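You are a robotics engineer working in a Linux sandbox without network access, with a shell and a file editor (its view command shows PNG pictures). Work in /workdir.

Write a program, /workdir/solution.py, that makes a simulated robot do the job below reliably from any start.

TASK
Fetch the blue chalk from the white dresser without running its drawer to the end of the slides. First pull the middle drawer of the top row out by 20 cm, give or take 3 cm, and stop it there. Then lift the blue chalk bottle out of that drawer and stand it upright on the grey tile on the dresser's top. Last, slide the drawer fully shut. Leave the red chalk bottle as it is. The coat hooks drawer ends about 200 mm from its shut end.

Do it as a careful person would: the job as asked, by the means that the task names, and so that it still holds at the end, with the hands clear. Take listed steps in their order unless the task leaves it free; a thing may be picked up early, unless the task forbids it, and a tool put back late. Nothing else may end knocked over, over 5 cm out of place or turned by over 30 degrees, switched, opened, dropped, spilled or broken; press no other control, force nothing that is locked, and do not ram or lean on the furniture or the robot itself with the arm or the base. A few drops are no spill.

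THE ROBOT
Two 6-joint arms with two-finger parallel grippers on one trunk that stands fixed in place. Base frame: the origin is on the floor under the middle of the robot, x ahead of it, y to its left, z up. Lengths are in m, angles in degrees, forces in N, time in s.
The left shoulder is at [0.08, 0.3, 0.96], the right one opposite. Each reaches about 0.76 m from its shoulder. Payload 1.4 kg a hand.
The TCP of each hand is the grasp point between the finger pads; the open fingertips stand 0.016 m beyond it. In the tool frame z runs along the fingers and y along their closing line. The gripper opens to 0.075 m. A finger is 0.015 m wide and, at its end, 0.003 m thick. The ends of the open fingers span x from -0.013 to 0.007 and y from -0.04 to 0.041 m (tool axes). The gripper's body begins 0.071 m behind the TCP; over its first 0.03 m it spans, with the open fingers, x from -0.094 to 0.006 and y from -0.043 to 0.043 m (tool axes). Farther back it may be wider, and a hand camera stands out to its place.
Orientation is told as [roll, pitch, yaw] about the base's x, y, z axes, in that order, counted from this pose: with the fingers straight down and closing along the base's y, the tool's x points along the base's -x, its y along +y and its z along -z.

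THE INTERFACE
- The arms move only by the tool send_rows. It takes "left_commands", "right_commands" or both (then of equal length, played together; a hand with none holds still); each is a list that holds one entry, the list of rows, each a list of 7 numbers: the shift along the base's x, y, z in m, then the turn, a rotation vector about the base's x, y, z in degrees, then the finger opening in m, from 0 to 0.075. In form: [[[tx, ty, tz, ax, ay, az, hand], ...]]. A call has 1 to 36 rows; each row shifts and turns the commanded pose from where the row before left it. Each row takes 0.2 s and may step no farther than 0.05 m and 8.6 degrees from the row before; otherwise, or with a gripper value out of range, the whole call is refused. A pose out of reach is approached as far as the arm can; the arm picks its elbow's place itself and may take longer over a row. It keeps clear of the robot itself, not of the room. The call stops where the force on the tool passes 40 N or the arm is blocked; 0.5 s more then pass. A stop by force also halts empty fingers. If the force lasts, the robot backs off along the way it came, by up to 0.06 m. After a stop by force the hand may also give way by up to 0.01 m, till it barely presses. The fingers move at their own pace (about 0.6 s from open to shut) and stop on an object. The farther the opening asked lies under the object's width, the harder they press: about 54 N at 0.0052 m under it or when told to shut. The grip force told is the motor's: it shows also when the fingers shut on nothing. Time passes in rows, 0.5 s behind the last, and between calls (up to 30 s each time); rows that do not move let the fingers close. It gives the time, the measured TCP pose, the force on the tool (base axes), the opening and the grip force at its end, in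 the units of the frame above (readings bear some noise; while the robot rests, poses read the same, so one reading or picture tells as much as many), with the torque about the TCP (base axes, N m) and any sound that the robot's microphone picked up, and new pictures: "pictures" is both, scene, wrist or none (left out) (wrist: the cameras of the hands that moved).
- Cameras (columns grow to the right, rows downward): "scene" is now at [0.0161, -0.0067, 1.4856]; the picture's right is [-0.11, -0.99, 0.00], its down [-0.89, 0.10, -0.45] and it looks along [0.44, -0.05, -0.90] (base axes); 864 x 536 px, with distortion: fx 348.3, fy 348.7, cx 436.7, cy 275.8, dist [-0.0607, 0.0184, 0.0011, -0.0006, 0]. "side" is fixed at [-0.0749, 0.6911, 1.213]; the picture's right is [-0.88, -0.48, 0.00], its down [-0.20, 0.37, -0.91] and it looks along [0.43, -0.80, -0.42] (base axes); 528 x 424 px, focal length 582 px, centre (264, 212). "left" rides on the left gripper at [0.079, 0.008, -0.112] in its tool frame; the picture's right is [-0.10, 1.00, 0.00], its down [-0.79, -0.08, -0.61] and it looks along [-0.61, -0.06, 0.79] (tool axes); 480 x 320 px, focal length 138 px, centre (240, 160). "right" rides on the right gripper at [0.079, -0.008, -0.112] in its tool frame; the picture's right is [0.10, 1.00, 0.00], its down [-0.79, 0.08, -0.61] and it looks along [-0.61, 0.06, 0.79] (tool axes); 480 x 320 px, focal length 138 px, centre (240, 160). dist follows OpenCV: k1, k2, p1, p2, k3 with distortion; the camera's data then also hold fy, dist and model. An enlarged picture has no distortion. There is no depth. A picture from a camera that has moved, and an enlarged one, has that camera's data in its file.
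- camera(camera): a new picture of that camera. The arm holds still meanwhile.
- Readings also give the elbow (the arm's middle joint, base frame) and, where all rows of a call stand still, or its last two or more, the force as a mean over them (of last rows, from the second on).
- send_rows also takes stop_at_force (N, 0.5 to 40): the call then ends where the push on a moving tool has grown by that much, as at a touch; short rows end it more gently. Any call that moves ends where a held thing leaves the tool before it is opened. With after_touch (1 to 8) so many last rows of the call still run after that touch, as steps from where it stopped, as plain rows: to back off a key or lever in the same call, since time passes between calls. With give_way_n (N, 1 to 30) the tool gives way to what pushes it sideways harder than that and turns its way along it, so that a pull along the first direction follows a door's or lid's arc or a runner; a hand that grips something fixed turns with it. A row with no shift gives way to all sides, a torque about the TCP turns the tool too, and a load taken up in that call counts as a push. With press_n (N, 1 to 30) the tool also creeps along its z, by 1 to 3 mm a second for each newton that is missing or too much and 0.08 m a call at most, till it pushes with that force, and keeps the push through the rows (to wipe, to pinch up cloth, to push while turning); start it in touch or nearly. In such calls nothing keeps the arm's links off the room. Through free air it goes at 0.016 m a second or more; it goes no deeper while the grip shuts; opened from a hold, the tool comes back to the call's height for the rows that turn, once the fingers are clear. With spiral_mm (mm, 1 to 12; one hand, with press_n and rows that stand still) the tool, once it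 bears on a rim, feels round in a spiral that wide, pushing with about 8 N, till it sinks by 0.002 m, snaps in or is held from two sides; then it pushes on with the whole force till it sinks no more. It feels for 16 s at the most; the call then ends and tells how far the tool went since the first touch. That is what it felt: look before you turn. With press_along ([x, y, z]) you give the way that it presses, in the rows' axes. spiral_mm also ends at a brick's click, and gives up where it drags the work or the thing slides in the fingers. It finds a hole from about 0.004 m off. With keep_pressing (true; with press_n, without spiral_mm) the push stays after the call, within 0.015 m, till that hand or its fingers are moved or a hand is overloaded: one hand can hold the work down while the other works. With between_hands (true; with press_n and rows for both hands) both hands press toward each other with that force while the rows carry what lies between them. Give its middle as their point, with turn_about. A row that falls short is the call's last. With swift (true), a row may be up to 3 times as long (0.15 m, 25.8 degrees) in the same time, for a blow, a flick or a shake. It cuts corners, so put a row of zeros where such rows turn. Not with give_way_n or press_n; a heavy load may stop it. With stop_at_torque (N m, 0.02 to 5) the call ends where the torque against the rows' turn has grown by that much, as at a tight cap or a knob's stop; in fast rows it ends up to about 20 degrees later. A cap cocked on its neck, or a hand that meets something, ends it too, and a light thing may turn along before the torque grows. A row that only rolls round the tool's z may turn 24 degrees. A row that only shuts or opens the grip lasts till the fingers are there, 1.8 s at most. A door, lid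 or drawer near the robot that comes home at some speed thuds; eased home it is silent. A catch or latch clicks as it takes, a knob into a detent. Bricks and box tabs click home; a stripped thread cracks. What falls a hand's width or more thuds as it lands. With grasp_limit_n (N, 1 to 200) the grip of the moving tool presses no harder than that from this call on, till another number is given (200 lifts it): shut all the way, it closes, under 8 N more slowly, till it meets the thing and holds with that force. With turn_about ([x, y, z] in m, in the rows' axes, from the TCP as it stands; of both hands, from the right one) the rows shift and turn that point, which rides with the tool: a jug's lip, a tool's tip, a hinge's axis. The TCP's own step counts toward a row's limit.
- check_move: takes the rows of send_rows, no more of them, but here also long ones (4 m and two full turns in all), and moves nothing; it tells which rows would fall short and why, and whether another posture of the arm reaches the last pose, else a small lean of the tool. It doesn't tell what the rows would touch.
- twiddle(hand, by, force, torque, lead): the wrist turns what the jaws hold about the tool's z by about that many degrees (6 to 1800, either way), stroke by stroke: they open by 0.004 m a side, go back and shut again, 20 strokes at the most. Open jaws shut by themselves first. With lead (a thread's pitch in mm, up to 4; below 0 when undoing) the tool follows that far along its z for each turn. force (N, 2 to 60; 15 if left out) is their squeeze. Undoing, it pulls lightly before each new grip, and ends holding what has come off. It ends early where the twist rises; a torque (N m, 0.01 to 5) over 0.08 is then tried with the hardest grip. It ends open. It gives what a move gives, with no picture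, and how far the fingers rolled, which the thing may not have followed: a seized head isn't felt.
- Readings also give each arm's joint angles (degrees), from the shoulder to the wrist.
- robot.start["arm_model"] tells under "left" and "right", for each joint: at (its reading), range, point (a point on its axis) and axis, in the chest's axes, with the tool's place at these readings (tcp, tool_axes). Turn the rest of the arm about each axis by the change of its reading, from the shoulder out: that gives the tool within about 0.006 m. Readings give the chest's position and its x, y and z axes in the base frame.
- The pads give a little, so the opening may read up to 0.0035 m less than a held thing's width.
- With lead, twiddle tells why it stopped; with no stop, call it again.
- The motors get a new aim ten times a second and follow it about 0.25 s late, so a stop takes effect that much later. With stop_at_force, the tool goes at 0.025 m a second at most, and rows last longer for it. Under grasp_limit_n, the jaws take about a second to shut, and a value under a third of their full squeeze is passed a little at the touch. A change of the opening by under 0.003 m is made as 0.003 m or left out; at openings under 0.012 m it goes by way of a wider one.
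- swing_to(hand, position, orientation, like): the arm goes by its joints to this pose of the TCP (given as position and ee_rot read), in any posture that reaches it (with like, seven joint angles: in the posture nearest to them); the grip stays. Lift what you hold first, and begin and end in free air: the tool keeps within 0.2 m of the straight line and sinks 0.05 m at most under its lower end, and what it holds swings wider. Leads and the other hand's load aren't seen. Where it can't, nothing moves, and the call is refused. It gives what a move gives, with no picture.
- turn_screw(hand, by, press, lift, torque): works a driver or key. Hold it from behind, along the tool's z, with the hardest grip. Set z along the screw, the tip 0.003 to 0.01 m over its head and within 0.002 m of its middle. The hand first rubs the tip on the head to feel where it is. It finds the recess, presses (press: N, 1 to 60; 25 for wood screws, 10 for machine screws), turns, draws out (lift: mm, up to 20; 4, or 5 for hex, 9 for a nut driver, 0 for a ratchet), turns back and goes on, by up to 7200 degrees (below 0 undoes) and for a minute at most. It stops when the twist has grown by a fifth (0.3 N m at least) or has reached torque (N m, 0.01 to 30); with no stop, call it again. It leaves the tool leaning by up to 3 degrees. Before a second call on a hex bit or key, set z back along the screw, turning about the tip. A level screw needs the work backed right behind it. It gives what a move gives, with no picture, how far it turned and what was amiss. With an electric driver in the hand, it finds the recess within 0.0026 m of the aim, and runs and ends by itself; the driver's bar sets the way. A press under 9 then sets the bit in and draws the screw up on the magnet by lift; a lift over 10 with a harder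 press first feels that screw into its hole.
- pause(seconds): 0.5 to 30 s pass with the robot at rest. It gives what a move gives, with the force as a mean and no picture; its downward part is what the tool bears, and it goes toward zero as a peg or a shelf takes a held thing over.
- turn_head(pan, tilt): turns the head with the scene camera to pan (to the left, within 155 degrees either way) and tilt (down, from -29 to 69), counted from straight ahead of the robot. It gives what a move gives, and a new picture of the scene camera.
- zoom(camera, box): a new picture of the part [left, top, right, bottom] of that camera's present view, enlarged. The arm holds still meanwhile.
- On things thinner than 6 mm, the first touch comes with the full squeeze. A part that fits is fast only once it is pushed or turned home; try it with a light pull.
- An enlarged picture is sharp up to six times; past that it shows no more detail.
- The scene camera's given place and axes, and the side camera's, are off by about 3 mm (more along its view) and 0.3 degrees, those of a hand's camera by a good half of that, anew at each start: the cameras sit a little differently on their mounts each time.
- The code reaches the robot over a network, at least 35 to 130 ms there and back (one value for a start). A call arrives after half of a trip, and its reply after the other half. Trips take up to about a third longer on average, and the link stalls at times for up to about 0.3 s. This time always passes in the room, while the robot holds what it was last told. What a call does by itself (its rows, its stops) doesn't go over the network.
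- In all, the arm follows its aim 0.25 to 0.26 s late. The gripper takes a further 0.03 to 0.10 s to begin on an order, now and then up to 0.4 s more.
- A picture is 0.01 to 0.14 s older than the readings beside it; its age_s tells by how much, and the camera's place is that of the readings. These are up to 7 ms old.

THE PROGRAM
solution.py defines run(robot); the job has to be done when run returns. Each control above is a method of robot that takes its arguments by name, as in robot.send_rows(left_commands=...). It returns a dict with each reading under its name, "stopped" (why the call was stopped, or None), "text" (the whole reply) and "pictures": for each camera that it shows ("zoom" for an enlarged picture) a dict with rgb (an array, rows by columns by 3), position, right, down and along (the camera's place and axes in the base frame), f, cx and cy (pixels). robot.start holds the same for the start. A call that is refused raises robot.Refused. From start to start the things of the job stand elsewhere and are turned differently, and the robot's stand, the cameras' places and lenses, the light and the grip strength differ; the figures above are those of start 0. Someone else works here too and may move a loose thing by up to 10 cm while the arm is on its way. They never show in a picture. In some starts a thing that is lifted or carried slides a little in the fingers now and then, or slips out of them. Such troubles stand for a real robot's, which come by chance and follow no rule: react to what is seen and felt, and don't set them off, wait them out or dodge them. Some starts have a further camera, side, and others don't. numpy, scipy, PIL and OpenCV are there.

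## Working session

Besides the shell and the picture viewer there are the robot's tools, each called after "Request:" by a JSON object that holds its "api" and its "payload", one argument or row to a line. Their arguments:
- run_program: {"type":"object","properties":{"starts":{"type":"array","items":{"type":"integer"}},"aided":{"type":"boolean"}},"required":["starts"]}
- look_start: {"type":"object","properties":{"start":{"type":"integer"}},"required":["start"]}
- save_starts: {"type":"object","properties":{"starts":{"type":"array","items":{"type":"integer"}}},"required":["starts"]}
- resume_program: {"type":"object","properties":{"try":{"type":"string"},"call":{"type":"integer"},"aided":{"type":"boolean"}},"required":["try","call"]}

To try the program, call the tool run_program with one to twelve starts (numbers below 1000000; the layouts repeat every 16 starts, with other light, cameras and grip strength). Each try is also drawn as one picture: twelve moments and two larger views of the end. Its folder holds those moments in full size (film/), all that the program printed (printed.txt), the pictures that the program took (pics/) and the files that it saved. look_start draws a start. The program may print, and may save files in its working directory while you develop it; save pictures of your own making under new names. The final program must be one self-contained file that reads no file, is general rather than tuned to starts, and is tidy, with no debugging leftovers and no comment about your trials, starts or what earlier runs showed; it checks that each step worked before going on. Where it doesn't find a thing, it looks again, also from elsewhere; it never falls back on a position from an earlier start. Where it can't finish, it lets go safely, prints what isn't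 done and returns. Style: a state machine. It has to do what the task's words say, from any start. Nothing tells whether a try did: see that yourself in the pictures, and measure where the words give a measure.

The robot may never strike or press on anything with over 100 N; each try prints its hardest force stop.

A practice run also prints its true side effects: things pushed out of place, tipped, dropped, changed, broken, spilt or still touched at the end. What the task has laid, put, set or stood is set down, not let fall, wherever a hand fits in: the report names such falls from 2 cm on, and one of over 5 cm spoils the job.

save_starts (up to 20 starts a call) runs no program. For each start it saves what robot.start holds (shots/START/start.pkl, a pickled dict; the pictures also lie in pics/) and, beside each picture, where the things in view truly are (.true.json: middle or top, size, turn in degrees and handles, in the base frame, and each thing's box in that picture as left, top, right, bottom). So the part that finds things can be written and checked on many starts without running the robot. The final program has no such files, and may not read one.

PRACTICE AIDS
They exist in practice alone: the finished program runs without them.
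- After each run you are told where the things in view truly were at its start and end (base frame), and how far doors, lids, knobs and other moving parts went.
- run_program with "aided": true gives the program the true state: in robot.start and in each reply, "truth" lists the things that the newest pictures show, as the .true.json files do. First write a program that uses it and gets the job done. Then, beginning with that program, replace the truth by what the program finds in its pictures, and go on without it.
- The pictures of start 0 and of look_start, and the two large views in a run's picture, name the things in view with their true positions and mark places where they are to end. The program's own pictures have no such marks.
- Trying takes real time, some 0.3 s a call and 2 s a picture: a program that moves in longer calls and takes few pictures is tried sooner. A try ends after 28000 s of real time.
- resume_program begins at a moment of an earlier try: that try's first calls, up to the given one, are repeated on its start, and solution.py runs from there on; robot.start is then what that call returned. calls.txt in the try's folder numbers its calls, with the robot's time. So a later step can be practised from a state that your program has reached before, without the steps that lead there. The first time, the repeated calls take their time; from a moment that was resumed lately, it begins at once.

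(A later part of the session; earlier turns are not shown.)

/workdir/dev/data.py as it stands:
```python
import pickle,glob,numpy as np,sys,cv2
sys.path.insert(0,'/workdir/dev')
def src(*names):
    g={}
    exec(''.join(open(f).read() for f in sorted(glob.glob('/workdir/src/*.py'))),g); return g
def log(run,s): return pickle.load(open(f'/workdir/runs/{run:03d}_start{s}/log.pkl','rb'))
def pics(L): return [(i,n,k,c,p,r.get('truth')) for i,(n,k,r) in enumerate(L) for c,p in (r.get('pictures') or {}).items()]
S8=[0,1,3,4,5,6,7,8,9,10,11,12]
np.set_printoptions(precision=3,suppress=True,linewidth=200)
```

```bash
cd /workdir && cut -c1-200 runs/014_start3/log.txt | sed -n '131,330p' | grep -v "zoom {" | sed -e 's/array(//g' | head -150
```

```text
  [92] t130.5 l n1 d[0. 0. 0.] a[0. 0. 0.] g0.000 -> [0.4493, 0.0023, 0.7034] [8.1, -61.6, -80.2] lag [-1. -1. -4.] F [-0.9, 0.5, 1.1] w 0.0495 30.7  
  SEE match_bottle (B[0.4602 0.011  0.593 ][-0. -0.  1.], None)
  END grasp opening 0.1813 bottle None held B[0.0846 0.0021 0.0488][-0.864 -0.009 -0.503] hold H left [0.46  0.011 0.692] az-68 t60 way85 T[ 0.7909 -0.0023  0.849 ] err [([14.1, 10.9,  2.2]), ar
STATE carry cpu7
  [94] t133.9 l n5 d[ 0.  0. 12.] a[-0.  0. -0.] g0.000 -> [0.4474, 0.0039, 0.7053] [7.2, -61.0, -79.1] lag [ 1. -2.  6.] F [3.3, -0.9, -5.9] w 0.0495 31.4  
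  [95] t135.7 l n6 d[-6. -0. 24.] a[-0. -0. -1.] g0.000 -> [0.4343, 0.0106, 0.7167] [3.9, -59.4, -76.5] lag [ 8. -9. 19.] F [2.6, -1.0, -6.7] w 0.0495 31.1  
  [96] t137.4 l n6 d[ 0. -5. 27.] a[-2. -2. -2.] g0.000 -> [0.4322, 0.0072, 0.739] [5.4, -60.7, -79.4] lag [ 10. -11.  24.] F [1.7, -1.2, -5.9] w 0.0495 31.0  
  [97] t139.0 l n5 d[-6.  0. 19.] a[-1. -1. -1.] g0.000 -> [0.4312, 0.0058, 0.762] [10.1, -62.3, -84.4] lag [ 6. -9. 20.] F [2.2, -0.6, -5.5] w 0.0495 30.7  
  [98] t140.9 l n7 d[-16.   6.  21.] a[ 1.  1. -2.] g0.000 -> [0.4146, 0.0105, 0.7841] [8.3, -61.5, -84.7] lag [ 6. -8. 19.] F [3.4, -1.1, -7.2] w 0.0495 31.5  
  [99] t142.9 l n7 d[-6. 46. 97.] a[-0.  0.  1.] g0.000 -> [0.4081, 0.0541, 0.8811] [8.0, -61.8, -84.0] lag [ 7. -5. 18.] F [-0.2, -0.5, -4.0] w 0.0495 30.9  
  [100] t145.3 l n9 d[ 46. 137. 112.] a[-5.  2. 41.] g0.000 -> [0.4519, 0.1888, 0.9905] [0.7, -64.2, -36.8] lag [ 9. -3. 21.] F [-3.0, -0.2, -3.8] w 0.0495 31.2  
  [101] t147.4 l n8 d[110. 101.   1.] a[ 0. -1. 32.] g0.000 -> [0.5569, 0.2869, 0.9869] [4.0, -62.9, -8.8] lag [14.  0. 25.] F [-5.9, -0.6, -3.6] w 0.0495 31.2  
  END carry opening 0.1813 bottle None held B[0.0846 0.0021 0.0488][-0.864 -0.009 -0.503] hold H left [0.565 0.301 0.938] az0 t60 way60 T[ 0.7909 -0.0023  0.849 ] err [([14.1, 10.9,  2.2]), arra
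STATE line_up cpu9
  SEE match_bottle (B[0.5548 0.2962 0.876 ][-0.016  0.037  0.999], B[0.5577 0.2927 0.8761][-0.017  0.074  0.997])
  [103] camera {'camera': 'scene'}
  SEE survey_top T[ 0.7909 -0.0023  0.849 ]
  SEE match_bottle (B[0.5577 0.2941 0.876 ][-0.017  0.046  0.999], B[0.5591 0.2906 0.8797][-0.013 -0.027  1.   ])
  ERR [([9.2, 0.8, 2.8]), [-0.9,  2.6, -0.7]))]
  END line_up opening 0.1813 bottle None held B[ 0.0833 -0.      0.0514][-0.864  0.    -0.504] hold H left [0.562 0.303 0.938] az0 t60 way60 T[ 0.7909 -0.0023  0.849 ] err [([9.2, 0.8, 2.8]), ar
STATE set_down cpu10
  [105] t149.8 l n5 d[ 7. 15.  0.] a[-2.  1.  4.] g0.000 -> [0.5662, 0.3014, 0.9909] [0.2, -63.4, -1.1] lag [11.  1. 22.] F [-4.6, -0.9, -4.4] w 0.0495 31.6  
  [106] t150.9 l n3 d[-3.  1. -4.] a[0. 1. 0.] g0.000 -> [0.5654, 0.3029, 0.9896] [0.3, -62.7, -0.5] lag [ 9.  1. 19.] F [-1.6, -0.6, -1.8] w 0.0495 31.1  
  [107] t152.9 l n7 d[ -2.  -0. -24.] a[ 0.  0. -0.] g0.000 -> [0.5634, 0.3044, 0.9703] [0.2, -62.4, -0.4] lag [ 9. -1. 14.] F [0.0, -0.4, 0.0] w 0.0495 31.4  
  [108] t154.2 l n4 d[  0.  -2. -11.] a[ 0.  0. -0.] g0.000 -> [0.5639, 0.3034, 0.9574] [0.4, -62.1, -1.1] lag [ 9. -1. 16.] F [-3.9, -0.6, -0.2] w 0.0495 30.9  
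  [109] t155.6 l n4 d[ 0.  0. -5.] a[0. 0. 0.] g0.000 -> [0.5649, 0.3029, 0.9571] [0.4, -62.8, -1.2] lag [ 8. -1. 12.] F [0.7, -0.2, 0.5] w 0.0495 31.6  
  [110] t156.9 l n4 d[ 0.  0. -5.] a[0. 0. 0.] g0.000 -> [0.5669, 0.3033, 0.9568] [0.5, -63.6, -1.3] lag [ 6. -1.  7.] F [-0.3, -1.0, 1.2] w 0.0495 31.0  
  [111] t158.3 l n4 d[0. 0. 5.] a[0. 0. 0.] g0.000 -> [0.5669, 0.3034, 0.9571] [0.5, -63.6, -1.3] lag [ 6. -1. 12.] F [-1.2, -0.8, -0.5] w 0.0495 30.9  
  ERR [([18. ,  0.8,  7.2]), [-0.9,  2.6, -0.7]))]
  [112] t159.3 l n1 d[0. 0. 0.] a[0. 0. 0.] g0.069 -> [0.5676, 0.3027, 0.9583] [0.7, -63.9, -1.4] lag [ 5. -1. 10.] F [-1.8, -0.2, -1.2] w 0.0686 0.0  
  [113] t160.6 l n4 d[-8. -0.  4.] a[-0. -0. -0.] g0.069 -> [0.5658, 0.3032, 0.9697] [0.8, -65.1, -1.5] lag [-1. -1.  3.] F [4.5, 0.2, 0.9] w 0.0686 0.0  
  [114] t162.2 l n5 d[-17.  -1.  -1.] a[0. 1. 0.] g0.069 -> [0.5505, 0.3025, 0.9692] [0.4, -64.3, -1.4] lag [-2. -1.  3.] F [2.8, 0.4, -1.3] w 0.0686 0.0  
  [115] t163.7 l n5 d[-17.  -0.   9.] a[0. 0. 0.] g0.069 -> [0.5347, 0.3025, 0.9802] [0.8, -64.6, -1.7] lag [-3. -1.  1.] F [2.7, 0.9, 0.1] w 0.0686 0.0  
  [116] t165.3 l n5 d[-19.  -0.   8.] a[-0.  1.  0.] g0.069 -> [0.5152, 0.3025, 0.9877] [0.6, -63.9, -1.3] lag [-3. -1.  1.] F [6.5, -0.4, 0.7] w 0.0686 0.1  
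  [117] t167.3 l n7 d[-121.   68.   -3.] a[-8. 22. 16.] g0.069 -> [0.3912, 0.3705, 0.9806] [-5.9, -40.1, 20.4] lag [-0. -2.  5.] F [1.8, -0.1, -0.7] w 0.0686 0.0  
  [118] t169.4 l n8 d[-140.   88.   -3.] a[-11.  26.  21.] g0.069 -> [0.2507, 0.455, 0.9807] [-1.8, -12.6, 40.1] lag [1. 1. 2.] F [-2.2, -3.0, -1.8] w 0.0686 0.0  
  END set_down opening 0.1813 bottle B[0.57   0.3043 0.84  ][0. 0. 1.] held None hold None T[ 0.7909 -0.0023  0.849 ] err []
STATE survey cpu10
  [119] camera {'camera': 'scene'}
  SEE find_bottle (None, B[0.578  0.3085 0.84  ][ 0. -0.  1.])
  SEE survey_top T[ 0.7909 -0.0023  0.849 ]
  END survey opening 0.1813 bottle B[0.578  0.3085 0.84  ][ 0. -0.  1.] held None hold None T[ 0.7909 -0.0023  0.849 ] err []
STATE grasp cpu10
  [121] t174.4 l n10 d[170. -94. -15.] a[ 19. -47. -21.] g0.069 -> [0.4216, 0.3659, 0.971] [-13.7, -63.3, 25.5] lag [-0. -3. -3.] F [-1.6, -0.4, 2.3] w 0.0686 0.1  
  SEE match_bottle (B[0.578  0.3085 0.84  ][ 0. -0.  1.], B[0.5742 0.3044 0.8634][-0.046 -0.034  0.998])
  ERR [([13.7,  2.2, 14. ]), [-1.8,  2.7, -2.4]))]
  [123] t176.1 l n5 d[-7. -6. 14.] a[ 2. -2. -2.] g0.069 -> [0.4153, 0.3594, 0.9826] [-11.4, -65.6, 21.2] lag [-1. -3. -1.] F [2.3, 0.4, 0.8] w 0.0686 0.0  
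  [124] t177.7 l n5 d[ 54. -31.  -3.] a[  6. -16.  -7.] g0.069 -> [0.4673, 0.3276, 0.9834] [-0.9, -82.7, 3.6] lag [ 1. -2. -5.] F [-3.2, 0.6, 2.4] w 0.0686 0.0  
  SEE match_bottle (B[0.578  0.3085 0.84  ][ 0. -0.  1.], B[0.5803 0.3042 0.8449][-0.013  0.009  1.   ])
  ERR [([17.2,  4.6, 13.6]), [-2.4,  3.4, -1.9]))]
  [126] t179.2 l n4 d[ 40. -24.  -7.] a[ 2. -6. -5.] g0.069 -> [0.5049, 0.3044, 0.9723] [39.6, -87.1, -41.6] lag [ 3. -3. -1.] F [-6.4, 0.6, 1.5] w 0.0686 0.1  
  SEE match_bottle (B[0.578  0.3085 0.84  ][ 0. -0.  1.], B[0.5787 0.3054 0.8403][0.003 0.003 1.   ])
  ERR [([17.8,  6.9, 12.5]), [-2.8,  3.2, -1.7]))]
  [128] t180.5 l n3 d[ 1. -3.  3.] a[-0. -0. -1.] g0.069 -> [0.5067, 0.3018, 0.9731] [43.4, -87.4, -46.4] lag [ 2. -4.  1.] F [-3.7, -0.3, 2.0] w 0.0686 0.2  
  [129] t181.8 l n4 d[29. -0. -1.] a[-0. -0.  0.] g0.069 -> [0.5354, 0.3016, 0.9765] [51.9, -88.0, -55.1] lag [ 3. -4. -3.] F [-3.3, -0.7, 1.1] w 0.0686 0.2  
  SEE match_bottle (B[0.578  0.3085 0.84  ][ 0. -0.  1.], B[0.5745 0.3074 0.8389][ 0.011 -0.004  1.   ])
  ERR [([17. ,  8.6, 14.5]), [-3. ,  2.6, -2. ]))]
  [131] t183.2 l n3 d[-2. -1. -5.] a[0. 1. 0.] g0.069 -> [0.5348, 0.3002, 0.9718] [36.1, -87.2, -39.3] lag [ 1. -3. -3.] F [-1.3, 0.0, 0.7] w 0.0686 0.0  
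  [132] t184.3 l n3 d[29. -0. -2.] a[0. 0. 0.] g0.069 -> [0.5643, 0.2984, 0.9698] [33.8, -86.6, -37.0] lag [ 1. -2. -4.] F [-4.7, 0.8, 0.5] w 0.0686 0.0  
  [133] t186.2 l n1 d[0. 0. 0.] a[0. 0. 0.] g0.000 -> [0.5644, 0.2985, 0.9686] [32.8, -86.6, -36.0] lag [ 1. -2. -2.] F [-2.6, 0.2, -0.6] w 0.0491 32.0  
  SEE match_bottle (B[0.578  0.3085 0.84  ][ 0. -0.  1.], B[0.5827 0.307  0.8386][-0.052 -0.005  0.999])
  END grasp opening 0.1813 bottle None held B[ 0.1117 -0.      0.0147][-0.989 -0.    -0.145] hold H left [0.578 0.309 0.952] az-0 t85 way85 T[ 0.7909 -0.0023  0.849 ] err [([17. ,  8.6, 14.5]), 
STATE carry cpu13
  [135] t188.1 l n5 d[ 0. -0. 12.] a[0. 0. 0.] g0.000 -> [0.5639, 0.2989, 0.9702] [24.1, -85.7, -27.2] lag [ 1. -2.  8.] F [0.2, -0.6, -2.7] w 0.0491 31.4  
  [136] t190.1 l n7 d[  7. -12.  31.] a[ 0. -1. -1.] g0.000 -> [0.5646, 0.2876, 0.9749] [11.5, -82.1, -15.6] lag [ 8. -3. 34.] F [-4.4, 0.5, -4.3] w 0.0491 31.7  
  [137] t192.2 l n8 d[  77. -131.   47.] a[  1.  -3. -10.] g0.000 -> [0.6428, 0.1578, 1.0296] [43.4, -85.6, -57.8] lag [ 6. -4. 27.] F [-6.9, 2.2, -3.2] w 0.0491 31.5  
  [138] t194.7 l n9 d[  81. -157.  -11.] a[  1.   3. -12.] g0.000 -> [0.7288, 0.0037, 1.0182] [24.0, -82.9, -50.0] lag [ 1. -7. 28.] F [-17.1, 6.9, -4.3] w 0.0491 31.1  
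  END carry opening 0.1813 bottle None held B[ 0.1117 -0.      0.0147][-0.989 -0.    -0.145] hold H left [0.753 0.001 0.962] az-23 t82 way85 T[ 0.7909 -0.0023  0.849 ] err [([17. ,  8.6, 14.5]),
STATE line_up cpu13
  SEE match_bottle (B[0.7426 0.0103 0.8875][ 0.001 -0.026  1.   ], B[0.7401 0.011  0.878 ][ 0.034 -0.045  0.998])
  [140] camera {'camera': 'scene'}
  SEE survey_top T[ 0.7909 -0.0063  0.849 ]
  SEE match_bottle (B[0.7403 0.0115 0.878 ][ 0.036 -0.04   0.999], B[0.7394 0.0196 0.8741][ 0.042 -0.066  0.997])
  ERR [([21.6, 12.8, 12.7]), [-3.7,  3.5, -0.8]))]
  END line_up opening 0.1813 bottle None held B[ 0.1215 -0.      0.0136][-0.994 -0.    -0.107] hold H left [0.751 0.002 0.971] az-23 t84 way85 T[ 0.7909 -0.0023  0.849 ] err [([21.6, 12.8, 12.7]
STATE set_down cpu14
  [142] t197.1 l n5 d[-2. -6. 15.] a[-4. -2. -1.] g0.000 -> [0.7277, -0.0041, 1.0226] [12.9, -85.7, -40.0] lag [ 0. -5. 38.] F [4.9, -2.1, -0.9] w 0.0491 31.1  
  [143] t198.5 l n4 d[-2.  3. 11.] a[-1. -1. -0.] g0.000 -> [0.7276, -0.0037, 1.0191] [5.3, -86.2, -32.6] lag [-1. -2. 53.] F [7.2, -2.9, -3.0] w 0.0491 31.3  
  [144] t200.6 l n8 d[  1.   2. -53.] a[3. 6. 0.] g0.000 -> [0.7228, -0.001, 0.9976] [0.5, -82.5, -27.9] lag [ 5. -3. 21.] F [-8.4, 4.2, -1.8] w 0.0491 31.5  
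TROUBLE set_down the left hand is held back
STATE recover cpu14
  END recover opening 0.1813 bottle None held B[ 0.1215 -0.      0.0136][-0.994 -0.    -0.107] hold H left [0.751 0.002 0.971] az-23 t84 way85 T[ 0.7909 -0.0023  0.849 ] err [([21.6, 12.8, 12.7]
STATE carry cpu14
  [145] t202.3 l n5 d[ 0.  0. 12.] a[-0. -0.  0.] g0.000 -> [0.7229, -0.0005, 1.003] [0.2, -81.9, -27.6] lag [ 5. -3. 28.] F [-8.1, 3.1, -2.8] w 0.0491 31.3  
  [146] t203.7 l n4 d[ 5. -1. 31.] a[-2. -5.  0.] g0.000 -> [0.7271, -0.0016, 1.0403] [11.3, -87.9, -38.4] lag [ 5. -3. 22.] F [-8.2, 2.7, -2.5] w 0.0491 30.7  
  END carry opening 0.1813 bottle None held B[ 0.1215 -0.      0.0136][-0.994 -0.    -0.107] hold H left [0.751 0.002 0.971] az-23 t84 way85 T[ 0.7909 -0.0023  0.849 ] err [([21.6, 12.8, 12.7]),
STATE line_up cpu14
  SEE match_bottle (B[0.7451 0.0035 0.8961][-0.008  0.007  1.   ], B[0.743  0.0042 0.8964][ 0.019 -0.     1.   ])
  [148] camera {'camera': 'scene'}
  SEE survey_top T[ 0.7909 -0.0063  0.849 ]
  SEE match_bottle (B[0.7431 0.0043 0.8964][ 0.018 -0.004  1.   ], B[0.7446 0.0042 0.8977][0.011 0.006 1.   ])
  ERR [([20.2, 14.1, 12.7]), [-4. ,  2.9, -1.2]))]
  END line_up opening 0.1813 bottle None held B[ 0.1215 -0.      0.0114][-0.997  0.    -0.079] hold H left [0.75  0.002 0.971] az-23 t85 way85 T[ 0.7909 -0.0023  0.849 ] err [([20.2, 14.1, 12.7]
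STATE set_down cpu14
  [150] t205.8 l n4 d[ 1. -1. -9.] a[ 0. -1. -0.] g0.000 -> [0.7289, -0.004, 1.0275] [15.2, -87.4, -42.4] lag [ 4. -2. 26.] F [7.3, -2.7, -1.0] w 0.0491 31.4  
  [151] t207.0 l n3 d[-1.  1.  4.] a[-0. -1. -0.] g0.000 -> [0.7298, -0.003, 1.0253] [20.9, -87.7, -48.3] lag [ 3. -2. 33.] F [-3.0, 0.6, -2.1] w 0.0491 31.0  
  [152] t208.2 l n3 d[-2.  0.  6.] a[-0. -0.  0.] g0.000 -> [0.7296, -0.0032, 1.0258] [24.2, -87.7, -51.7] lag [ 1. -2. 38.] F [3.4, -1.6, -1.7] w 0.0491 31.5  
  [153] t209.3 l n3 d[-2.  0.  6.] a[-0. -0.  0.] g0.000 -> [0.7283, -0.0036, 1.0209] [20.8, -87.4, -48.3] lag [ 1. -1. 49.] F [3.3, -2.2, -3.2] w 0.0491 31.0  
  [154] t211.3 l n7 d[ -1.   1. -49.] a[ 2.  6. -0.] g0.000 -> [0.7243, -0.0012, 0.9951] [6.8, -83.6, -34.3] lag [ 4. -2. 26.] F [-8.8, 2.8, -2.6] w 0.0491 31.5  
TROUBLE set_down the left hand is held back
STATE recover cpu14
  END recover opening 0.1813 bottle None held B[ 0.1215 -0.      0.0114][-0.997  0.    -0.079] hold H left [0.75  0.002 0.971] az-23 t85 way85 T[ 0.7909 -0.0023  0.849 ] err [([20.2, 14.1, 12.7]
STATE carry cpu14
  [155] t212.9 l n5 d[ 0.  0. 12.] a[-0.  0.  0.] g0.000 -> [0.7237, -0.0009, 0.998] [5.5, -82.8, -33.0] lag [ 5. -3. 35.] F [-7.8, 3.7, -3.9] w 0.0491 31.6  
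  [156] t214.5 l n5 d[ 6. -3. 34.] a[-3. -5. -0.] g0.000 -> [0.7303, -0.0032, 1.0472] [58.4, -89.1, -85.8] lag [ 4. -3. 20.] F [-12.0, 5.6, -3.2] w 0.0491 31.3  
  END carry opening 0.1813 bottle None held B[ 0.1215 -0.      0.0114][-0.997  0.    -0.079] hold H left [0.75  0.002 0.971] az-23 t85 way85 T[ 0.7909 -0.0023  0.849 ] err [([20.2, 14.1, 12.7]),
STATE line_up cpu15
  SEE match_bottle (B[0.7517 0.0015 0.9051][-0.017  0.013  1.   ], B[0.7478 0.0021 0.9042][0.018 0.009 1.   ])
  [158] camera {'camera': 'scene'}
  SEE survey_top T[ 0.7909 -0.0063  0.849 ]
  SEE match_bottle (B[0.7482 0.003  0.9042][ 0.014 -0.     1.   ], B[0.7492 0.0016 0.9054][0.007 0.012 1.   ])
  ERR [([19. , 14.3, 12.7]), [-4.1,  2.2, -1.7]))]
  END line_up opening 0.1813 bottle None held B[ 0.1226 -0.      0.0076][-0.999  0.    -0.045] hold H left [0.75  0.002 0.972] az-23 t87 way85 T[ 0.7909 -0.0023  0.849 ] err [([19. , 14.3, 12.7]
STATE set_down cpu15
  [160] t216.8 l n5 d[ -3.   1. -16.] a[ 1. -0. -0.] g0.000 -> [0.7285, -0.0032, 1.0197] [23.7, -87.9, -51.2] lag [ 3. -3. 31.] F [0.2, 0.3, -1.4] w 0.0491 31.0  
  [161] t218.2 l n4 d[-1.  0. 11.] a[-0. -2. -0.] g0.000 -> [0.7288, -0.0032, 1.0223] [51.9, -88.0, -79.3] lag [ 1. -2. 40.] F [8.3, -4.2, -2.7] w 0.0491 30.7  
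  [162] t219.6 l n4 d[-2.  0.  8.] a[-0. -1. -0.] g0.000 -> [0.7282, -0.0037, 1.0219] [60.2, -88.1, -87.7] lag [ 1. -2. 49.] F [8.6, -5.1, -2.6] w 0.0491 31.3  
  [163] t221.5 l n7 d[ -1.   2. -49.] a[2. 6. 0.] g0.000 -> [0.7244, -0.001, 0.9946] [15.2, -85.2, -42.9] lag [ 4. -3. 27.] F [3.4, -1.7, -0.7] w 0.0491 31.2  
TROUBLE set_down the left hand is held back
STATE recover cpu15
  END recover opening 0.1813 bottle None held B[ 0.1226 -0.      0.0076][-0.999  0.    -0.045] hold H left [0.75  0.002 0.972] az-23 t87 way85 T[ 0.7909 -0.0023  0.849 ] err [([19. , 14.3, 12.7]
STATE carry cpu15
  [164] t223.2 l n5 d[ 0.  0. 12.] a[0. 0. 0.] g0.000 -> [0.724, -0.0005, 0.9974] [11.4, -84.0, -39.1] lag [ 4. -3. 37.] F [-4.0, 1.1, -4.0] w 0.0491 31.7  
  [165] t224.8 l n5 d[10. -2. 34.] a[-3. -5.  0.] g0.000 -> [0.7348, -0.0021, 1.0469] [113.8, -88.4, -141.2] lag [ 3. -4. 21.] F [-9.6, 4.1, -2.9] w 0.0491 31.2  
  END carry opening 0.1813 bottle None held B[ 0.1226 -0.      0.0076][-0.999  0.    -0.045] hold H left [0.759 0.001 0.972] az-23 t87 way85 T[ 0.7909 -0.0023  0.849 ] err [([19. , 14.3, 12.7]),
STATE line_up cpu15
  SEE match_bottle (B[0.7569 0.0029 0.9056][-0.016  0.011  1.   ], B[0.7532 0.003  0.9052][0.015 0.011 1.   ])
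  [167] camera {'camera': 'scene'}
  SEE survey_top T[ 0.7869 -0.0023  0.849 ]
  SEE match_bottle (B[0.7537 0.0043 0.9052][ 0.01 -0.    1.  ], B[0.7543 0.0021 0.9059][0.004 0.011 1.   ])
  ERR [([18.4, 13.5, 13. ]), [-4.1,  1.6, -2.1]))]
  END line_up opening 0.1813 bottle None held B[ 0.1231 -0.      0.0041][-1.     0.    -0.017] hold H left [0.759 0.001 0.972] az-23 t89 way85 T[ 0.7909 -0.0023  0.849 ] err [([18.4, 13.5, 13. ]
STATE set_down cpu16
  [169] t227.1 l n5 d[ -3.   1. -17.] a[ 1. -0.  0.] g0.000 -> [0.7322, -0.0029, 1.0205] [70.5, -88.4, -97.7] lag [ 3. -2. 31.] F [3.6, -2.0, -0.7] w 0.0491 30.9  
  [170] t228.5 l n4 d[ 0.  2. 10.] a[-0. -1. -0.] g0.000 -> [0.7331, -0.0013, 1.0205] [85.4, -87.9, -112.6] lag [ 3. -2. 41.] F [-2.3, 0.3, -3.0] w 0.0491 31.0  
  [171] t229.8 l n4 d[-1. -0. 10.] a[-0. -1. -0.] g0.000 -> [0.733, -0.0014, 1.0234] [88.5, -87.8, -115.7] lag [ 2. -2. 47.] F [-1.8, 0.2, -3.6] w 0.0491 31.1  
  [172] t231.8 l n7 d[ -2.   2. -47.] a[ 2.  6. -0.] g0.000 -> [0.7296, 0.0006, 0.9996] [25.1, -85.9, -52.3] lag [ 3. -2. 24.] F [7.1, -2.9, -0.7] w 0.0491 31.4  
TROUBLE set_down the left hand is held back
STATE recover cpu16
  END recover opening 0.1813 bottle None held B[ 0.1231 -0.      0.0041][-1.     0.    -0.017] hold H left [0.759 0.001 0.972] az-23 t89 way85 T[ 0.7909 -0.0023  0.849 ] err [([18.4, 13.5, 13. ]
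STATE carry cpu16
  [173] t233.6 l n5 d[ 0. -0. 12.] a[0. 0. 0.] g0.000 -> [0.7286, 0.0014, 0.995] [18.8, -84.7, -46.0] lag [ 4. -3. 40.] F [-5.1, 1.7, -4.3] w 0.0491 31.1  
  [174] t234.9 l n4 d[ 5. -3. 36.] a[-3. -5. -0.] g0.000 -> [0.7352, -0.0011, 1.0448] [118.7, -87.8, -145.9] lag [ 3. -4. 27.] F [-7.8, 3.2, -2.8] w 0.0491 31.1  
  END carry opening 0.1813 bottle None held B[ 0.1231 -0.      0.0041][-1.     0.    -0.017] hold H left [0.759 0.001 0.972] az-23 t89 way85 T[ 0.7909 -0.0023  0.849 ] err [([18.4, 13.5, 13. ]),
STATE line_up cpu16
  SEE match_bottle (B[0.7561 0.0038 0.904 ][-0.006  0.007  1.   ], B[0.7532 0.003  0.9034][0.019 0.014 1.   ])
  [176] camera {'camera': 'scene'}
  SEE survey_top T[ 0.7909 -0.0063  0.849 ]
  SEE match_bottle (B[0.7539 0.0047 0.9034][ 0.013 -0.001  1.   ], B[0.7561 0.0044 0.9041][0.002 0.005 1.   ])
  ERR [([17.7, 14.3, 13.6]), [-4.2,  0.9, -2.2]))]
```

```bash
cd /workdir/dev && cat > q4.py <<'EOF'
from data import *
g=src(); globals().update(g)
L=log(14,3)
print(L[143][2]['text'])
for i in list(range(133,166)):
    n,k,r=L[i]
    if n=='send_rows': print(i,r['t'],r['left_joint angles'],r['left_position'],r['left_ft_torque'])
    for t in r.get('truth') or []:
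        if t['name']=='chalk bottle' and t['centre'][1]>-0.1: print('     truth',i,{k:v for k,v in t.items() if k not in('name','box','size')})
print(L[0][2]['arm_model']['left']['range'])
EOF
python3 q4.py | cut -c1-220
```

```text
t: 198.5
left_position: [0.7276, -0.0037, 1.0191]
left_ee_rot: [5.3, -86.2, -32.6]
left_force: [7.2, -2.9, -3.0]
left_ft_torque: [0.05, 0.0, 0.03]
left_width: 0.0491
left_grip_force: 31.3
left_joint angles: [23.7, 58.5, 0.0, 49.6, -14.2, 86.3, -0.6]
left_elbow: [0.284, 0.2021, 1.0982]
right_position: [0.2409, -0.4531, 0.9603]
right_ee_rot: [-0.1, -9.9, -39.7]
right_force: [0.2, 0.2, 1.0]
right_ft_torque: [-0.02, 0.03, 0.0]
right_width: 0.0751
right_grip_force: 0.2
right_joint angles: [-40.1, -7.0, 0.0, 114.8, 62.4, 90.0, -0.4]
right_elbow: [0.0509, -0.2919, 1.2219]
left joints allow a turn about the tool's z of: [110.0, -110.0]
chest position: [-0.0, -0.0001, 0.9601]
chest axes: [[1.0, 0.0, -0.0001], [0.0, 1.0, 0.0], [0.0001, 0.0, 1.0]]
head pan, tilt: [6.5, 57.0]
133 186.2 [-1.0, 17.2, 0.0, 134.5, -58.9, 85.9, -2.0] [0.5644, 0.2985, 0.9686] [0.01, 0.03, -0.01]
     truth 133 {'centre': [0.574, 0.3, 0.92], 'yaw': -33.0, 'tilt': 0, 'foot_top_z': [0.84, 1.0]}
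     truth 134 {'centre': [0.574, 0.3, 0.92], 'yaw': -33.0, 'tilt': 0, 'foot_top_z': [0.84, 1.0]}
135 188.1 [-1.1, 16.2, 0.0, 134.0, -56.3, 85.9, -2.1] [0.5639, 0.2989, 0.9702] [-0.02, -0.16, 0.03]
     truth 135 {'centre': [0.572, 0.3, 0.921], 'yaw': -33.0, 'tilt': 1, 'foot_top_z': [0.84, 1.001]}
136 190.1 [0.4, 13.6, 0.0, 131.1, -47.0, 86.4, -2.1] [0.5646, 0.2876, 0.9749] [-0.01, -0.05, -0.02]
     truth 136 {'centre': [0.569, 0.291, 0.924], 'yaw': -34.0, 'tilt': 5, 'foot_top_z': [0.841, 1.007]}
137 192.2 [13.8, 26.0, 0.0, 103.7, -36.4, 89.5, -3.1] [0.6428, 0.1578, 1.0296] [-0.09, -0.06, -0.01]
     truth 137 {'centre': [0.654, 0.164, 0.968], 'yaw': -44.0, 'tilt': 2, 'foot_top_z': [0.887, 1.049]}
138 194.7 [23.6, 58.7, 0.0, 46.9, -9.1, 87.7, -3.2] [0.7288, 0.0037, 1.0182] [-0.09, -0.13, 0.11]
     truth 138 {'centre': [0.736, 0.01, 0.953], 'yaw': -56.0, 'tilt': 4, 'foot_top_z': [0.871, 1.035]}
     truth 139 {'centre': [0.736, 0.01, 0.953], 'yaw': -56.0, 'tilt': 4, 'foot_top_z': [0.871, 1.035]}
     truth 140 {'centre': [0.736, 0.01, 0.953], 'yaw': -56.0, 'tilt': 4, 'foot_top_z': [0.871, 1.035]}
     truth 141 {'centre': [0.736, 0.01, 0.953], 'yaw': -56.0, 'tilt': 4, 'foot_top_z': [0.871, 1.035]}
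142 197.1 [23.8, 58.7, 0.0, 48.0, -12.6, 86.7, -1.2] [0.7277, -0.0041, 1.0226] [0.02, 0.0, 0.01]
     truth 142 {'centre': [0.738, 0.002, 0.957], 'yaw': -57.0, 'tilt': 2, 'foot_top_z': [0.875, 1.038]}
143 198.5 [23.7, 58.5, 0.0, 49.6, -14.2, 86.3, -0.6] [0.7276, -0.0037, 1.0191] [0.05, 0.0, 0.03]
     truth 143 {'centre': [0.737, 0.0, 0.952], 'yaw': -57.0, 'tilt': 2, 'foot_top_z': [0.871, 1.033]}
144 200.6 [23.6, 58.4, 0.0, 51.2, -12.1, 86.3, -0.6] [0.7228, -0.001, 0.9976] [-0.02, -0.07, 0.02]
     truth 144 {'centre': [0.729, 0.003, 0.934], 'yaw': -57.0, 'tilt': 5, 'foot_top_z': [0.851, 1.017]}
145 202.3 [23.6, 58.4, 0.0, 49.5, -9.8, 86.2, -0.6] [0.7229, -0.0005, 1.003] [-0.07, -0.07, -0.01]
     truth 145 {'centre': [0.728, 0.004, 0.938], 'yaw': -57.0, 'tilt': 6, 'foot_top_z': [0.855, 1.021]}
146 203.7 [23.6, 57.1, 0.0, 49.0, -14.0, 86.5, -0.5] [0.7271, -0.0016, 1.0403] [0.01, -0.01, 0.02]
     truth 146 {'centre': [0.738, 0.001, 0.976], 'yaw': -57.0, 'tilt': 1, 'foot_top_z': [0.895, 1.056]}
     truth 147 {'centre': [0.738, 0.001, 0.976], 'yaw': -57.0, 'tilt': 1, 'foot_top_z': [0.895, 1.056]}
     truth 148 {'centre': [0.738, 0.001, 0.976], 'yaw': -57.0, 'tilt': 1, 'foot_top_z': [0.895, 1.056]}
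     truth 149 {'centre': [0.738, 0.001, 0.976], 'yaw': -57.0, 'tilt': 1, 'foot_top_z': [0.895, 1.056]}
150 205.8 [23.7, 58.5, 0.0, 48.9, -14.9, 86.5, -0.8] [0.7289, -0.004, 1.0275] [0.02, 0.16, 0.03]
     truth 150 {'centre': [0.74, 0.0, 0.962], 'yaw': -57.0, 'tilt': 1, 'foot_top_z': [0.882, 1.042]}
151 207.0 [23.5, 58.6, 0.0, 49.6, -16.1, 86.1, -0.9] [0.7298, -0.003, 1.0253] [0.05, 0.01, -0.02]
     truth 151 {'centre': [0.741, -0.001, 0.96], 'yaw': -57.0, 'tilt': 1, 'foot_top_z': [0.88, 1.04]}
152 208.2 [23.6, 58.5, 0.0, 49.6, -16.0, 86.1, -1.1] [0.7296, -0.0032, 1.0258] [-0.04, 0.03, -0.03]
     truth 152 {'centre': [0.741, 0.0, 0.96], 'yaw': -57.0, 'tilt': 0, 'foot_top_z': [0.88, 1.04]}
153 209.3 [23.6, 58.5, 0.0, 50.5, -16.6, 86.1, -1.1] [0.7283, -0.0036, 1.0209] [-0.04, -0.01, -0.01]
     truth 153 {'centre': [0.74, 0.0, 0.955], 'yaw': -57.0, 'tilt': 0, 'foot_top_z': [0.874, 1.035]}
154 211.3 [23.6, 58.7, 0.0, 52.4, -14.7, 86.1, -1.2] [0.7243, -0.0012, 0.9951] [-0.1, -0.12, -0.01]
     truth 154 {'centre': [0.732, 0.003, 0.932], 'yaw': -58.0, 'tilt': 4, 'foot_top_z': [0.849, 1.014]}
155 212.9 [23.6, 58.5, 0.0, 51.1, -12.5, 86.1, -1.2] [0.7237, -0.0009, 0.998] [-0.04, -0.07, 0.01]
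     truth 155 {'centre': [0.73, 0.004, 0.933], 'yaw': -58.0, 'tilt': 5, 'foot_top_z': [0.85, 1.016]}
156 214.5 [23.5, 58.1, 0.0, 47.1, -14.7, 86.1, -0.8] [0.7303, -0.0032, 1.0472] [0.01, -0.07, -0.02]
     truth 156 {'centre': [0.743, -0.001, 0.982], 'yaw': -57.0, 'tilt': 2, 'foot_top_z': [0.901, 1.063]}
     truth 157 {'centre': [0.742, -0.001, 0.982], 'yaw': -57.0, 'tilt': 2, 'foot_top_z': [0.901, 1.063]}
     truth 158 {'centre': [0.742, -0.001, 0.982], 'yaw': -57.0, 'tilt': 2, 'foot_top_z': [0.901, 1.063]}
     truth 159 {'centre': [0.742, -0.001, 0.982], 'yaw': -57.0, 'tilt': 2, 'foot_top_z': [0.901, 1.063]}
160 216.8 [23.6, 58.3, 0.0, 51.5, -17.9, 86.1, -1.0] [0.7285, -0.0032, 1.0197] [0.01, 0.07, -0.03]
     truth 160 {'centre': [0.74, 0.0, 0.955], 'yaw': -57.0, 'tilt': 1, 'foot_top_z': [0.875, 1.036]}
161 218.2 [23.6, 58.2, 0.0, 51.8, -18.8, 86.2, -1.6] [0.7288, -0.0032, 1.0223] [0.01, 0.12, 0.0]
     truth 161 {'centre': [0.742, 0.0, 0.957], 'yaw': -58.0, 'tilt': 1, 'foot_top_z': [0.876, 1.037]}
162 219.6 [23.7, 58.1, 0.0, 52.4, -19.5, 86.1, -1.7] [0.7282, -0.0037, 1.0219] [-0.02, 0.1, 0.06]
     truth 162 {'centre': [0.742, 0.0, 0.956], 'yaw': -58.0, 'tilt': 2, 'foot_top_z': [0.875, 1.037]}
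163 221.5 [23.5, 58.4, 0.0, 54.5, -18.3, 85.9, -1.6] [0.7244, -0.001, 0.9946] [-0.03, -0.07, 0.03]
     truth 163 {'centre': [0.735, 0.004, 0.931], 'yaw': -58.0, 'tilt': 2, 'foot_top_z': [0.85, 1.012]}
164 223.2 [23.5, 58.2, 0.0, 53.1, -15.5, 85.8, -1.6] [0.724, -0.0005, 0.9974] [-0.03, -0.07, 0.04]
     truth 164 {'centre': [0.733, 0.005, 0.933], 'yaw': -58.0, 'tilt': 3, 'foot_top_z': [0.851, 1.015]}
165 224.8 [23.3, 59.2, 0.0, 46.1, -16.0, 85.8, -1.5] [0.7348, -0.0021, 1.0469] [0.01, -0.02, -0.01]
     truth 165 {'centre': [0.747, -0.001, 0.981], 'yaw': -58.0, 'tilt': 3, 'foot_top_z': [0.899, 1.063]}
[[-148.0, 173.0], [-88.0, 118.0], [0.0, 0.0], [2.0, 175.0], [-88.0, 88.0], [2.0, 178.0], [-118.0, 118.0]]
```

```bash
cd /workdir && cut -c1-200 runs/014_start3/log.txt | grep -v "zoom {" | sed -e 's/array(//g' | awk '/\[19[5-9]\]/{f=1} f' | grep -v "^  SEE\|^  ERR" | head -75
```

```text
  [195] t258.2 l n4 d[0. 0. 5.] a[0. 0. 0.] g0.000 -> [0.74, -0.0065, 0.9956] [139.1, -86.4, -166.5] lag [ 3. -4. 24.] F [-4.2, 1.6, -1.5] w 0.0491 31.0  
  [196] t259.1 l n1 d[0. 0. 0.] a[0. 0. 0.] g0.069 -> [0.7405, -0.0077, 1.0053] [153.4, -84.4, 179.2] lag [ 2. -3. 14.] F [0.6, 0.8, -0.6] w 0.0691 0.1  
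  [197] t260.5 l n4 d[-8.  4.  1.] a[ 0.  0. -0.] g0.069 -> [0.7347, -0.0058, 1.0067] [155.1, -84.0, 177.4] lag [-0. -1. 14.] F [8.8, -2.7, -0.9] w 0.0691 0.0  
  [198] t261.8 l n4 d[-14.   6.   0.] a[0. 0. 0.] g0.069 -> [0.7209, 0.0011, 1.0079] [154.0, -84.3, 178.6] lag [-0. -1. 13.] F [8.4, -2.9, -0.8] w 0.0691 0.1  
  [199] t263.4 l n5 d[-16.   6.   1.] a[0. 0. 0.] g0.069 -> [0.7052, 0.0073, 1.0096] [154.3, -84.2, 178.3] lag [-1. -1. 12.] F [7.0, -3.4, -1.1] w 0.0691 0.0  
  [200] t265.0 l n5 d[-20.   8.   1.] a[0. 0. 0.] g0.069 -> [0.6845, 0.0162, 1.0114] [150.7, -84.4, -178.1] lag [ 0. -2. 11.] F [6.3, -2.2, -2.4] w 0.0691 0.0  
  [201] t267.3 l n8 d[-118.  110.   -3.] a[-3. 20. 14.] g0.069 -> [0.5673, 0.1236, 1.0158] [-26.5, -76.2, 12.7] lag [-0.  1.  3.] F [3.2, -2.2, -1.2] w 0.0691 0.0  
  [202] t270.5 l n13 d[-208.  203.  -18.] a[-6. 43. 24.] g0.069 -> [0.3579, 0.3301, 0.9954] [-11.6, -33.1, 26.2] lag [ 1. -2.  6.] F [0.8, -1.6, -2.0] w 0.0691 0.2  
  [203] t271.6 l n3 d[-1.  2. -6.] a[-0.  1.  0.] g0.069 -> [0.3579, 0.3321, 0.9957] [-11.5, -33.3, 26.4] lag [ 0. -2. -0.] F [0.8, -1.3, 0.9] w 0.0691 0.1  
TROUBLE set_down the left hand is held back
STATE recover cpu18
  [204] t273.8 l n8 d[-99. 118.  -9.] a[-5. 24. 13.] g0.069 -> [0.2573, 0.448, 0.9867] [-3.1, -10.3, 36.5] lag [ 2. -0. -0.] F [-1.8, -3.0, -3.0] w 0.0691 0.0  
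  END recover opening 0.1813 bottle B[ 0.7663 -0.0017  0.849 ][0. 0. 1.] held None hold None T[ 0.7909 -0.0023  0.849 ] err []
STATE check_drawer cpu18
  [205] camera {'camera': 'scene'}
  END check_drawer opening 0.1813 bottle B[ 0.7663 -0.0017  0.849 ][0. 0. 1.] held None hold None T[ 0.7909 -0.0023  0.849 ] err []
STATE survey cpu18
  [207] camera {'camera': 'scene'}
  END survey opening 0.1813 bottle B[ 0.7731 -0.0006  0.849 ][0. 0. 1.] held None hold None T[ 0.7909 -0.0023  0.849 ] err []
STATE grip_handle cpu19
  [209] t276.8 l n1 d[0. 0. 0.] a[0. 0. 0.] g0.030 -> [0.2568, 0.4489, 0.9866] [-3.1, -10.4, 36.7] lag [ 2. -1.  0.] F [-1.0, -1.1, -0.3] w 0.0301 0.1  
  [210] t279.5 l n10 d[  40. -168.  -77.] a[ 13.  -6. -53.] g0.030 -> [0.299, 0.2815, 0.9126] [8.4, -15.9, -19.5] lag [ 0. -2. -3.] F [-0.4, 0.2, 1.6] w 0.0301 0.1  
  [211] t281.9 l n9 d[ -34. -160.  -72.] a[ 21.   3. -45.] g0.030 -> [0.2623, 0.1232, 0.8389] [22.3, 0.6, -66.7] lag [ 3. -4. -1.] F [-2.1, 6.6, 2.1] w 0.0301 0.1  
  [212] t283.3 l n4 d[  4. -42. -32.] a[ -0.  -1. -12.] g0.030 -> [0.2684, 0.0821, 0.8068] [23.3, 0.0, -78.4] lag [ 1. -5. -1.] F [-0.9, 3.2, 1.8] w 0.0301 0.2  
  [214] t285.3 l n6 d[ -2. -30. -48.] a[ -0.   0. -11.] g0.030 -> [0.2682, 0.047, 0.7606] [23.4, -0.8, -89.9] lag [-0. -0. -3.] F [0.1, 0.9, 1.0] w 0.0301 0.1  
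  [216] t287.0 l n5 d[-12. -13.   3.] a[-3.  2. -2.] g0.030 -> [0.2555, 0.0376, 0.7573] [21.2, -2.3, -92.0] lag [ 1. -4.  3.] F [1.3, -2.1, -2.5] w 0.0301 0.1  
  [217] t288.3 l n4 d[ 1. -3.  7.] a[-1. -0.  0.] g0.030 -> [0.2569, 0.0341, 0.7643] [21.8, -3.8, -92.0] lag [-0. -4.  4.] F [1.6, -1.4, -1.4] w 0.0301 0.0  
  [218] t289.9 l n5 d[  8.   0. -28.] a[0. 0. 0.] g0.030 -> [0.2621, 0.0329, 0.7421] [21.8, -4.6, -91.7] lag [ 3. -2. -2.] F [-1.1, 2.0, 1.1] w 0.0301 0.0  
  [220] t291.2 l n3 d[ 3.  1. -6.] a[ 1. -0.  0.] g0.030 -> [0.2636, 0.0344, 0.7356] [21.9, -3.8, -91.4] lag [ 4. -2. -1.] F [-1.1, 1.8, 1.6] w 0.0301 0.1  
  [221] t292.9 l n6 d[ 10.  -0. -28.] a[ 0. -0.  0.] g0.030 -> [0.2749, 0.0347, 0.708] [22.3, -3.3, -91.4] lag [ 3. -3. -2.] F [-2.1, 0.8, 1.5] w 0.0301 0.0  
  [222] t293.9 l n1 d[0. 0. 0.] a[0. 0. 0.] g0.000 -> [0.2723, 0.0339, 0.7065] [21.3, -3.0, -91.4] lag [ 5. -2. -0.] F [-2.5, 2.9, 1.6] w 0.0099 54.0  
  END grip_handle opening 0.1813 bottle B[ 0.7731 -0.0006  0.849 ][0. 0. 1.] held None hold H left [0.284 0.052 0.701] az-90 t-0 way17 T[ 0.7909 -0.0023  0.849 ] err [([18.4,  7.3,  8.5]), array
STATE push_shut cpu19
  [223] t296.1 l n8 d[40.  0.  0.] a[ 3. -4.  2.] g0.000 -> [0.2751, 0.0366, 0.7052] [18.0, 0.6, -90.2] lag [43. -4.  1.] F [-14.5, 2.2, 11.7] w 0.0099 53.9  
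  [224] t298.3 l n8 d[40.  0.  0.] a[0. 0. 0.] g0.000 -> [0.3107, 0.0379, 0.7048] [17.2, 1.1, -90.1] lag [47. -5.  2.] F [-15.6, 1.6, 12.7] w 0.0099 54.3  
  [225] t300.4 l n8 d[40.  0.  0.] a[  0. -12.  -0.] g0.000 -> [0.3621, 0.0381, 0.7059] [32.2, 1.5, -88.9] lag [36. -5.  1.] F [-13.3, -0.7, 14.5] w 0.0097 53.9  
  [226] t302.6 l n8 d[40.  0.  0.] a[ 0. -7. -0.] g0.000 -> [0.4086, 0.0388, 0.7068] [41.7, 1.4, -88.1] lag [29. -6. -0.] F [-16.4, 4.2, 13.5] w 0.0095 53.7  
  [227] t304.2 l n5 d[20.  0.  0.] a[0. 0. 0.] g0.000 -> [0.4305, 0.0393, 0.707] [42.4, 1.6, -88.0] lag [27. -6. -1.] F [-16.6, 5.0, 12.6] w 0.0095 54.0  
  [228] t305.5 l n4 d[6. 0. 0.] a[0. 0. 0.] g0.000 -> [0.4366, 0.039, 0.7072] [42.4, 1.7, -87.9] lag [27. -6. -1.] F [-16.8, 4.0, 12.1] w 0.0095 54.0  
  [229] t306.9 l n4 d[6. 0. 0.] a[0. 0. 0.] g0.000 -> [0.4419, 0.0392, 0.7072] [42.4, 1.8, -87.7] lag [28. -6. -1.] F [-16.7, 4.9, 13.0] w 0.0095 54.2  
  [230] t308.2 l n4 d[6. 0. 0.] a[0. 0. 0.] g0.000 -> [0.4477, 0.0395, 0.7071] [42.3, 1.9, -87.8] lag [28. -6. -1.] F [-16.7, 4.9, 13.1] w 0.0095 53.7  
  [231] t309.6 l n4 d[6. 0. 0.] a[0. 0. 0.] g0.000 -> [0.4544, 0.0392, 0.7072] [42.3, 2.0, -87.6] lag [27. -6. -1.] F [-15.9, 4.2, 11.8] w 0.0095 54.2  
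  [232] t311.0 l n4 d[6. 0. 0.] a[0. 0. 0.] g0.000 -> [0.4571, 0.0396, 0.7068] [41.9, 2.4, -87.6] lag [31. -6. -0.] F [-18.9, 5.7, 14.6] w 0.0095 54.1  ['heard: thud']
  [233] t312.3 l n4 d[6. 0. 0.] a[0. 0. 0.] g0.000 -> [0.4575, 0.0399, 0.7065] [41.2, 2.8, -87.3] lag [36. -7. -0.] F [-21.6, 4.7, 15.4] w 0.0095 54.1  
  [234] t313.7 l n4 d[6. 0. 0.] a[0. 0. 0.] g0.000 -> [0.4578, 0.0402, 0.7061] [40.4, 3.3, -87.1] lag [42. -7.  0.] F [-23.7, 4.9, 17.6] w 0.0095 54.3  
  [235] t315.0 l n4 d[6. 0. 0.] a[0. 0. 0.] g0.000 -> [0.4587, 0.0406, 0.7058] [39.3, 3.8, -87.1] lag [47. -7.  1.] F [-25.1, 4.7, 18.5] w 0.0095 53.6  
  END push_shut opening 0.0 bottle B[ 0.7731 -0.0006  0.849 ][0. 0. 1.] held None hold H left [0.284 0.052 0.701] az-90 t-0 way17 T[ 0.7909 -0.0023  0.849 ] err [([18.4,  7.3,  8.5]), [-0.
STATE leave_handle cpu19
  [236] t317.4 l n8 d[-47.   7.  -1.] a[-0. 10.  0.] g0.000 -> [0.4566, 0.0372, 0.7066] [36.2, 0.1, -89.5] lag [ 2.  3. -1.] F [-1.5, -0.6, 0.9] w 0.0094 53.7  
  [237] t318.4 l n1 d[0. 0. 0.] a[0. 0. 0.] g0.030 -> [0.4566, 0.0409, 0.7047] [35.3, 0.1, -89.3] lag [ 2. -0.  1.] F [0.3, -1.3, -1.0] w 0.0304 0.1  
  [238] t319.7 l n4 d[-4. -0.  8.] a[-0.  0. -0.] g0.030 -> [0.4526, 0.0434, 0.7085] [34.9, 0.5, -89.6] lag [ 2. -3.  5.] F [2.8, -3.6, -2.2] w 0.0304 0.1  
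  [239] t321.3 l n5 d[-6. -3. 15.] a[-0. -0.  0.] g0.030 -> [0.4459, 0.0401, 0.7216] [34.8, 0.0, -89.5] lag [ 2. -2.  7.] F [2.5, -1.3, -2.1] w 0.0304 0.2  
  [240] t322.9 l n5 d[-8.  1. 17.] a[ 0. -0.  0.] g0.030 -> [0.4372, 0.0404, 0.7386] [35.2, -0.2, -89.3] lag [ 3. -2.  7.] F [2.5, -1.9, -3.2] w 0.0304 0.2  
  [241] t324.4 l n5 d[-10.   0.  19.] a[ 0. -0.  0.] g0.030 -> [0.4294, 0.0393, 0.7585] [35.5, 0.0, -89.5] lag [ 1. -0.  6.] F [6.1, -4.2, -5.4] w 0.0304 0.0  
  [242] t326.9 l n9 d[-65. 140.  71.] a[-12.   0.  40.] g0.030 -> [0.3638, 0.179, 0.8339] [29.1, -9.8, -48.7] lag [ 1. -0.  1.] F [3.2, -2.7, -0.9] w 0.0304 0.1  
  [243] t329.7 l n11 d[-60. 162.  83.] a[-37.   2.  47.] g0.030 -> [0.3021, 0.3416, 0.9143] [-4.5, -21.3, 10.6] lag [ 3. -1.  4.] F [-2.0, -1.3, -1.9] w 0.0304 0.1  
  [244] t330.9 l n3 d[-3.  1. -4.] a[ 0.  0. -0.] g0.030 -> [0.3014, 0.3423, 0.9139] [-4.5, -21.3, 10.7] lag [ 1. -1.  0.] F [2.1, 0.2, 0.3] w 0.0304 0.1  
TROUBLE leave_handle the left hand is held back
STATE recover cpu20
  [245] t332.9 l n7 d[-44. 109.  61.] a[-2.  8. 30.] g0.030 -> [0.2571, 0.4492, 0.9725] [-2.7, -13.2, 40.1] lag [1. 1. 3.] F [-3.5, -3.1, -3.6] w 0.0304 0.0  
  END recover opening 0.0 bottle B[ 0.7731 -0.0006  0.849 ][0. 0. 1.] held None hold None T[ 0.7909 -0.0023  0.849 ] err []
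STATE check_drawer cpu20
  [246] camera {'camera': 'scene'}
  END check_drawer opening -0.0001 bottle B[ 0.7731 -0.0006  0.849 ][0. 0. 1.] held None hold None T[ 0.7909 -0.0023  0.849 ] err []
STATE survey cpu20
  [248] camera {'camera': 'scene'}
  END survey opening -0.0001 bottle B[ 0.7729 -0.0007  0.849 ][0. 0. 1.] held None hold None T[ 0.7909 -0.0023  0.849 ] err []
STATE finish cpu21
  END finish opening -0.0001 bottle B[ 0.7729 -0.0007  0.849 ][0. 0. 1.] held None hold None T[ 0.7909 -0.0023  0.849 ] err []
```

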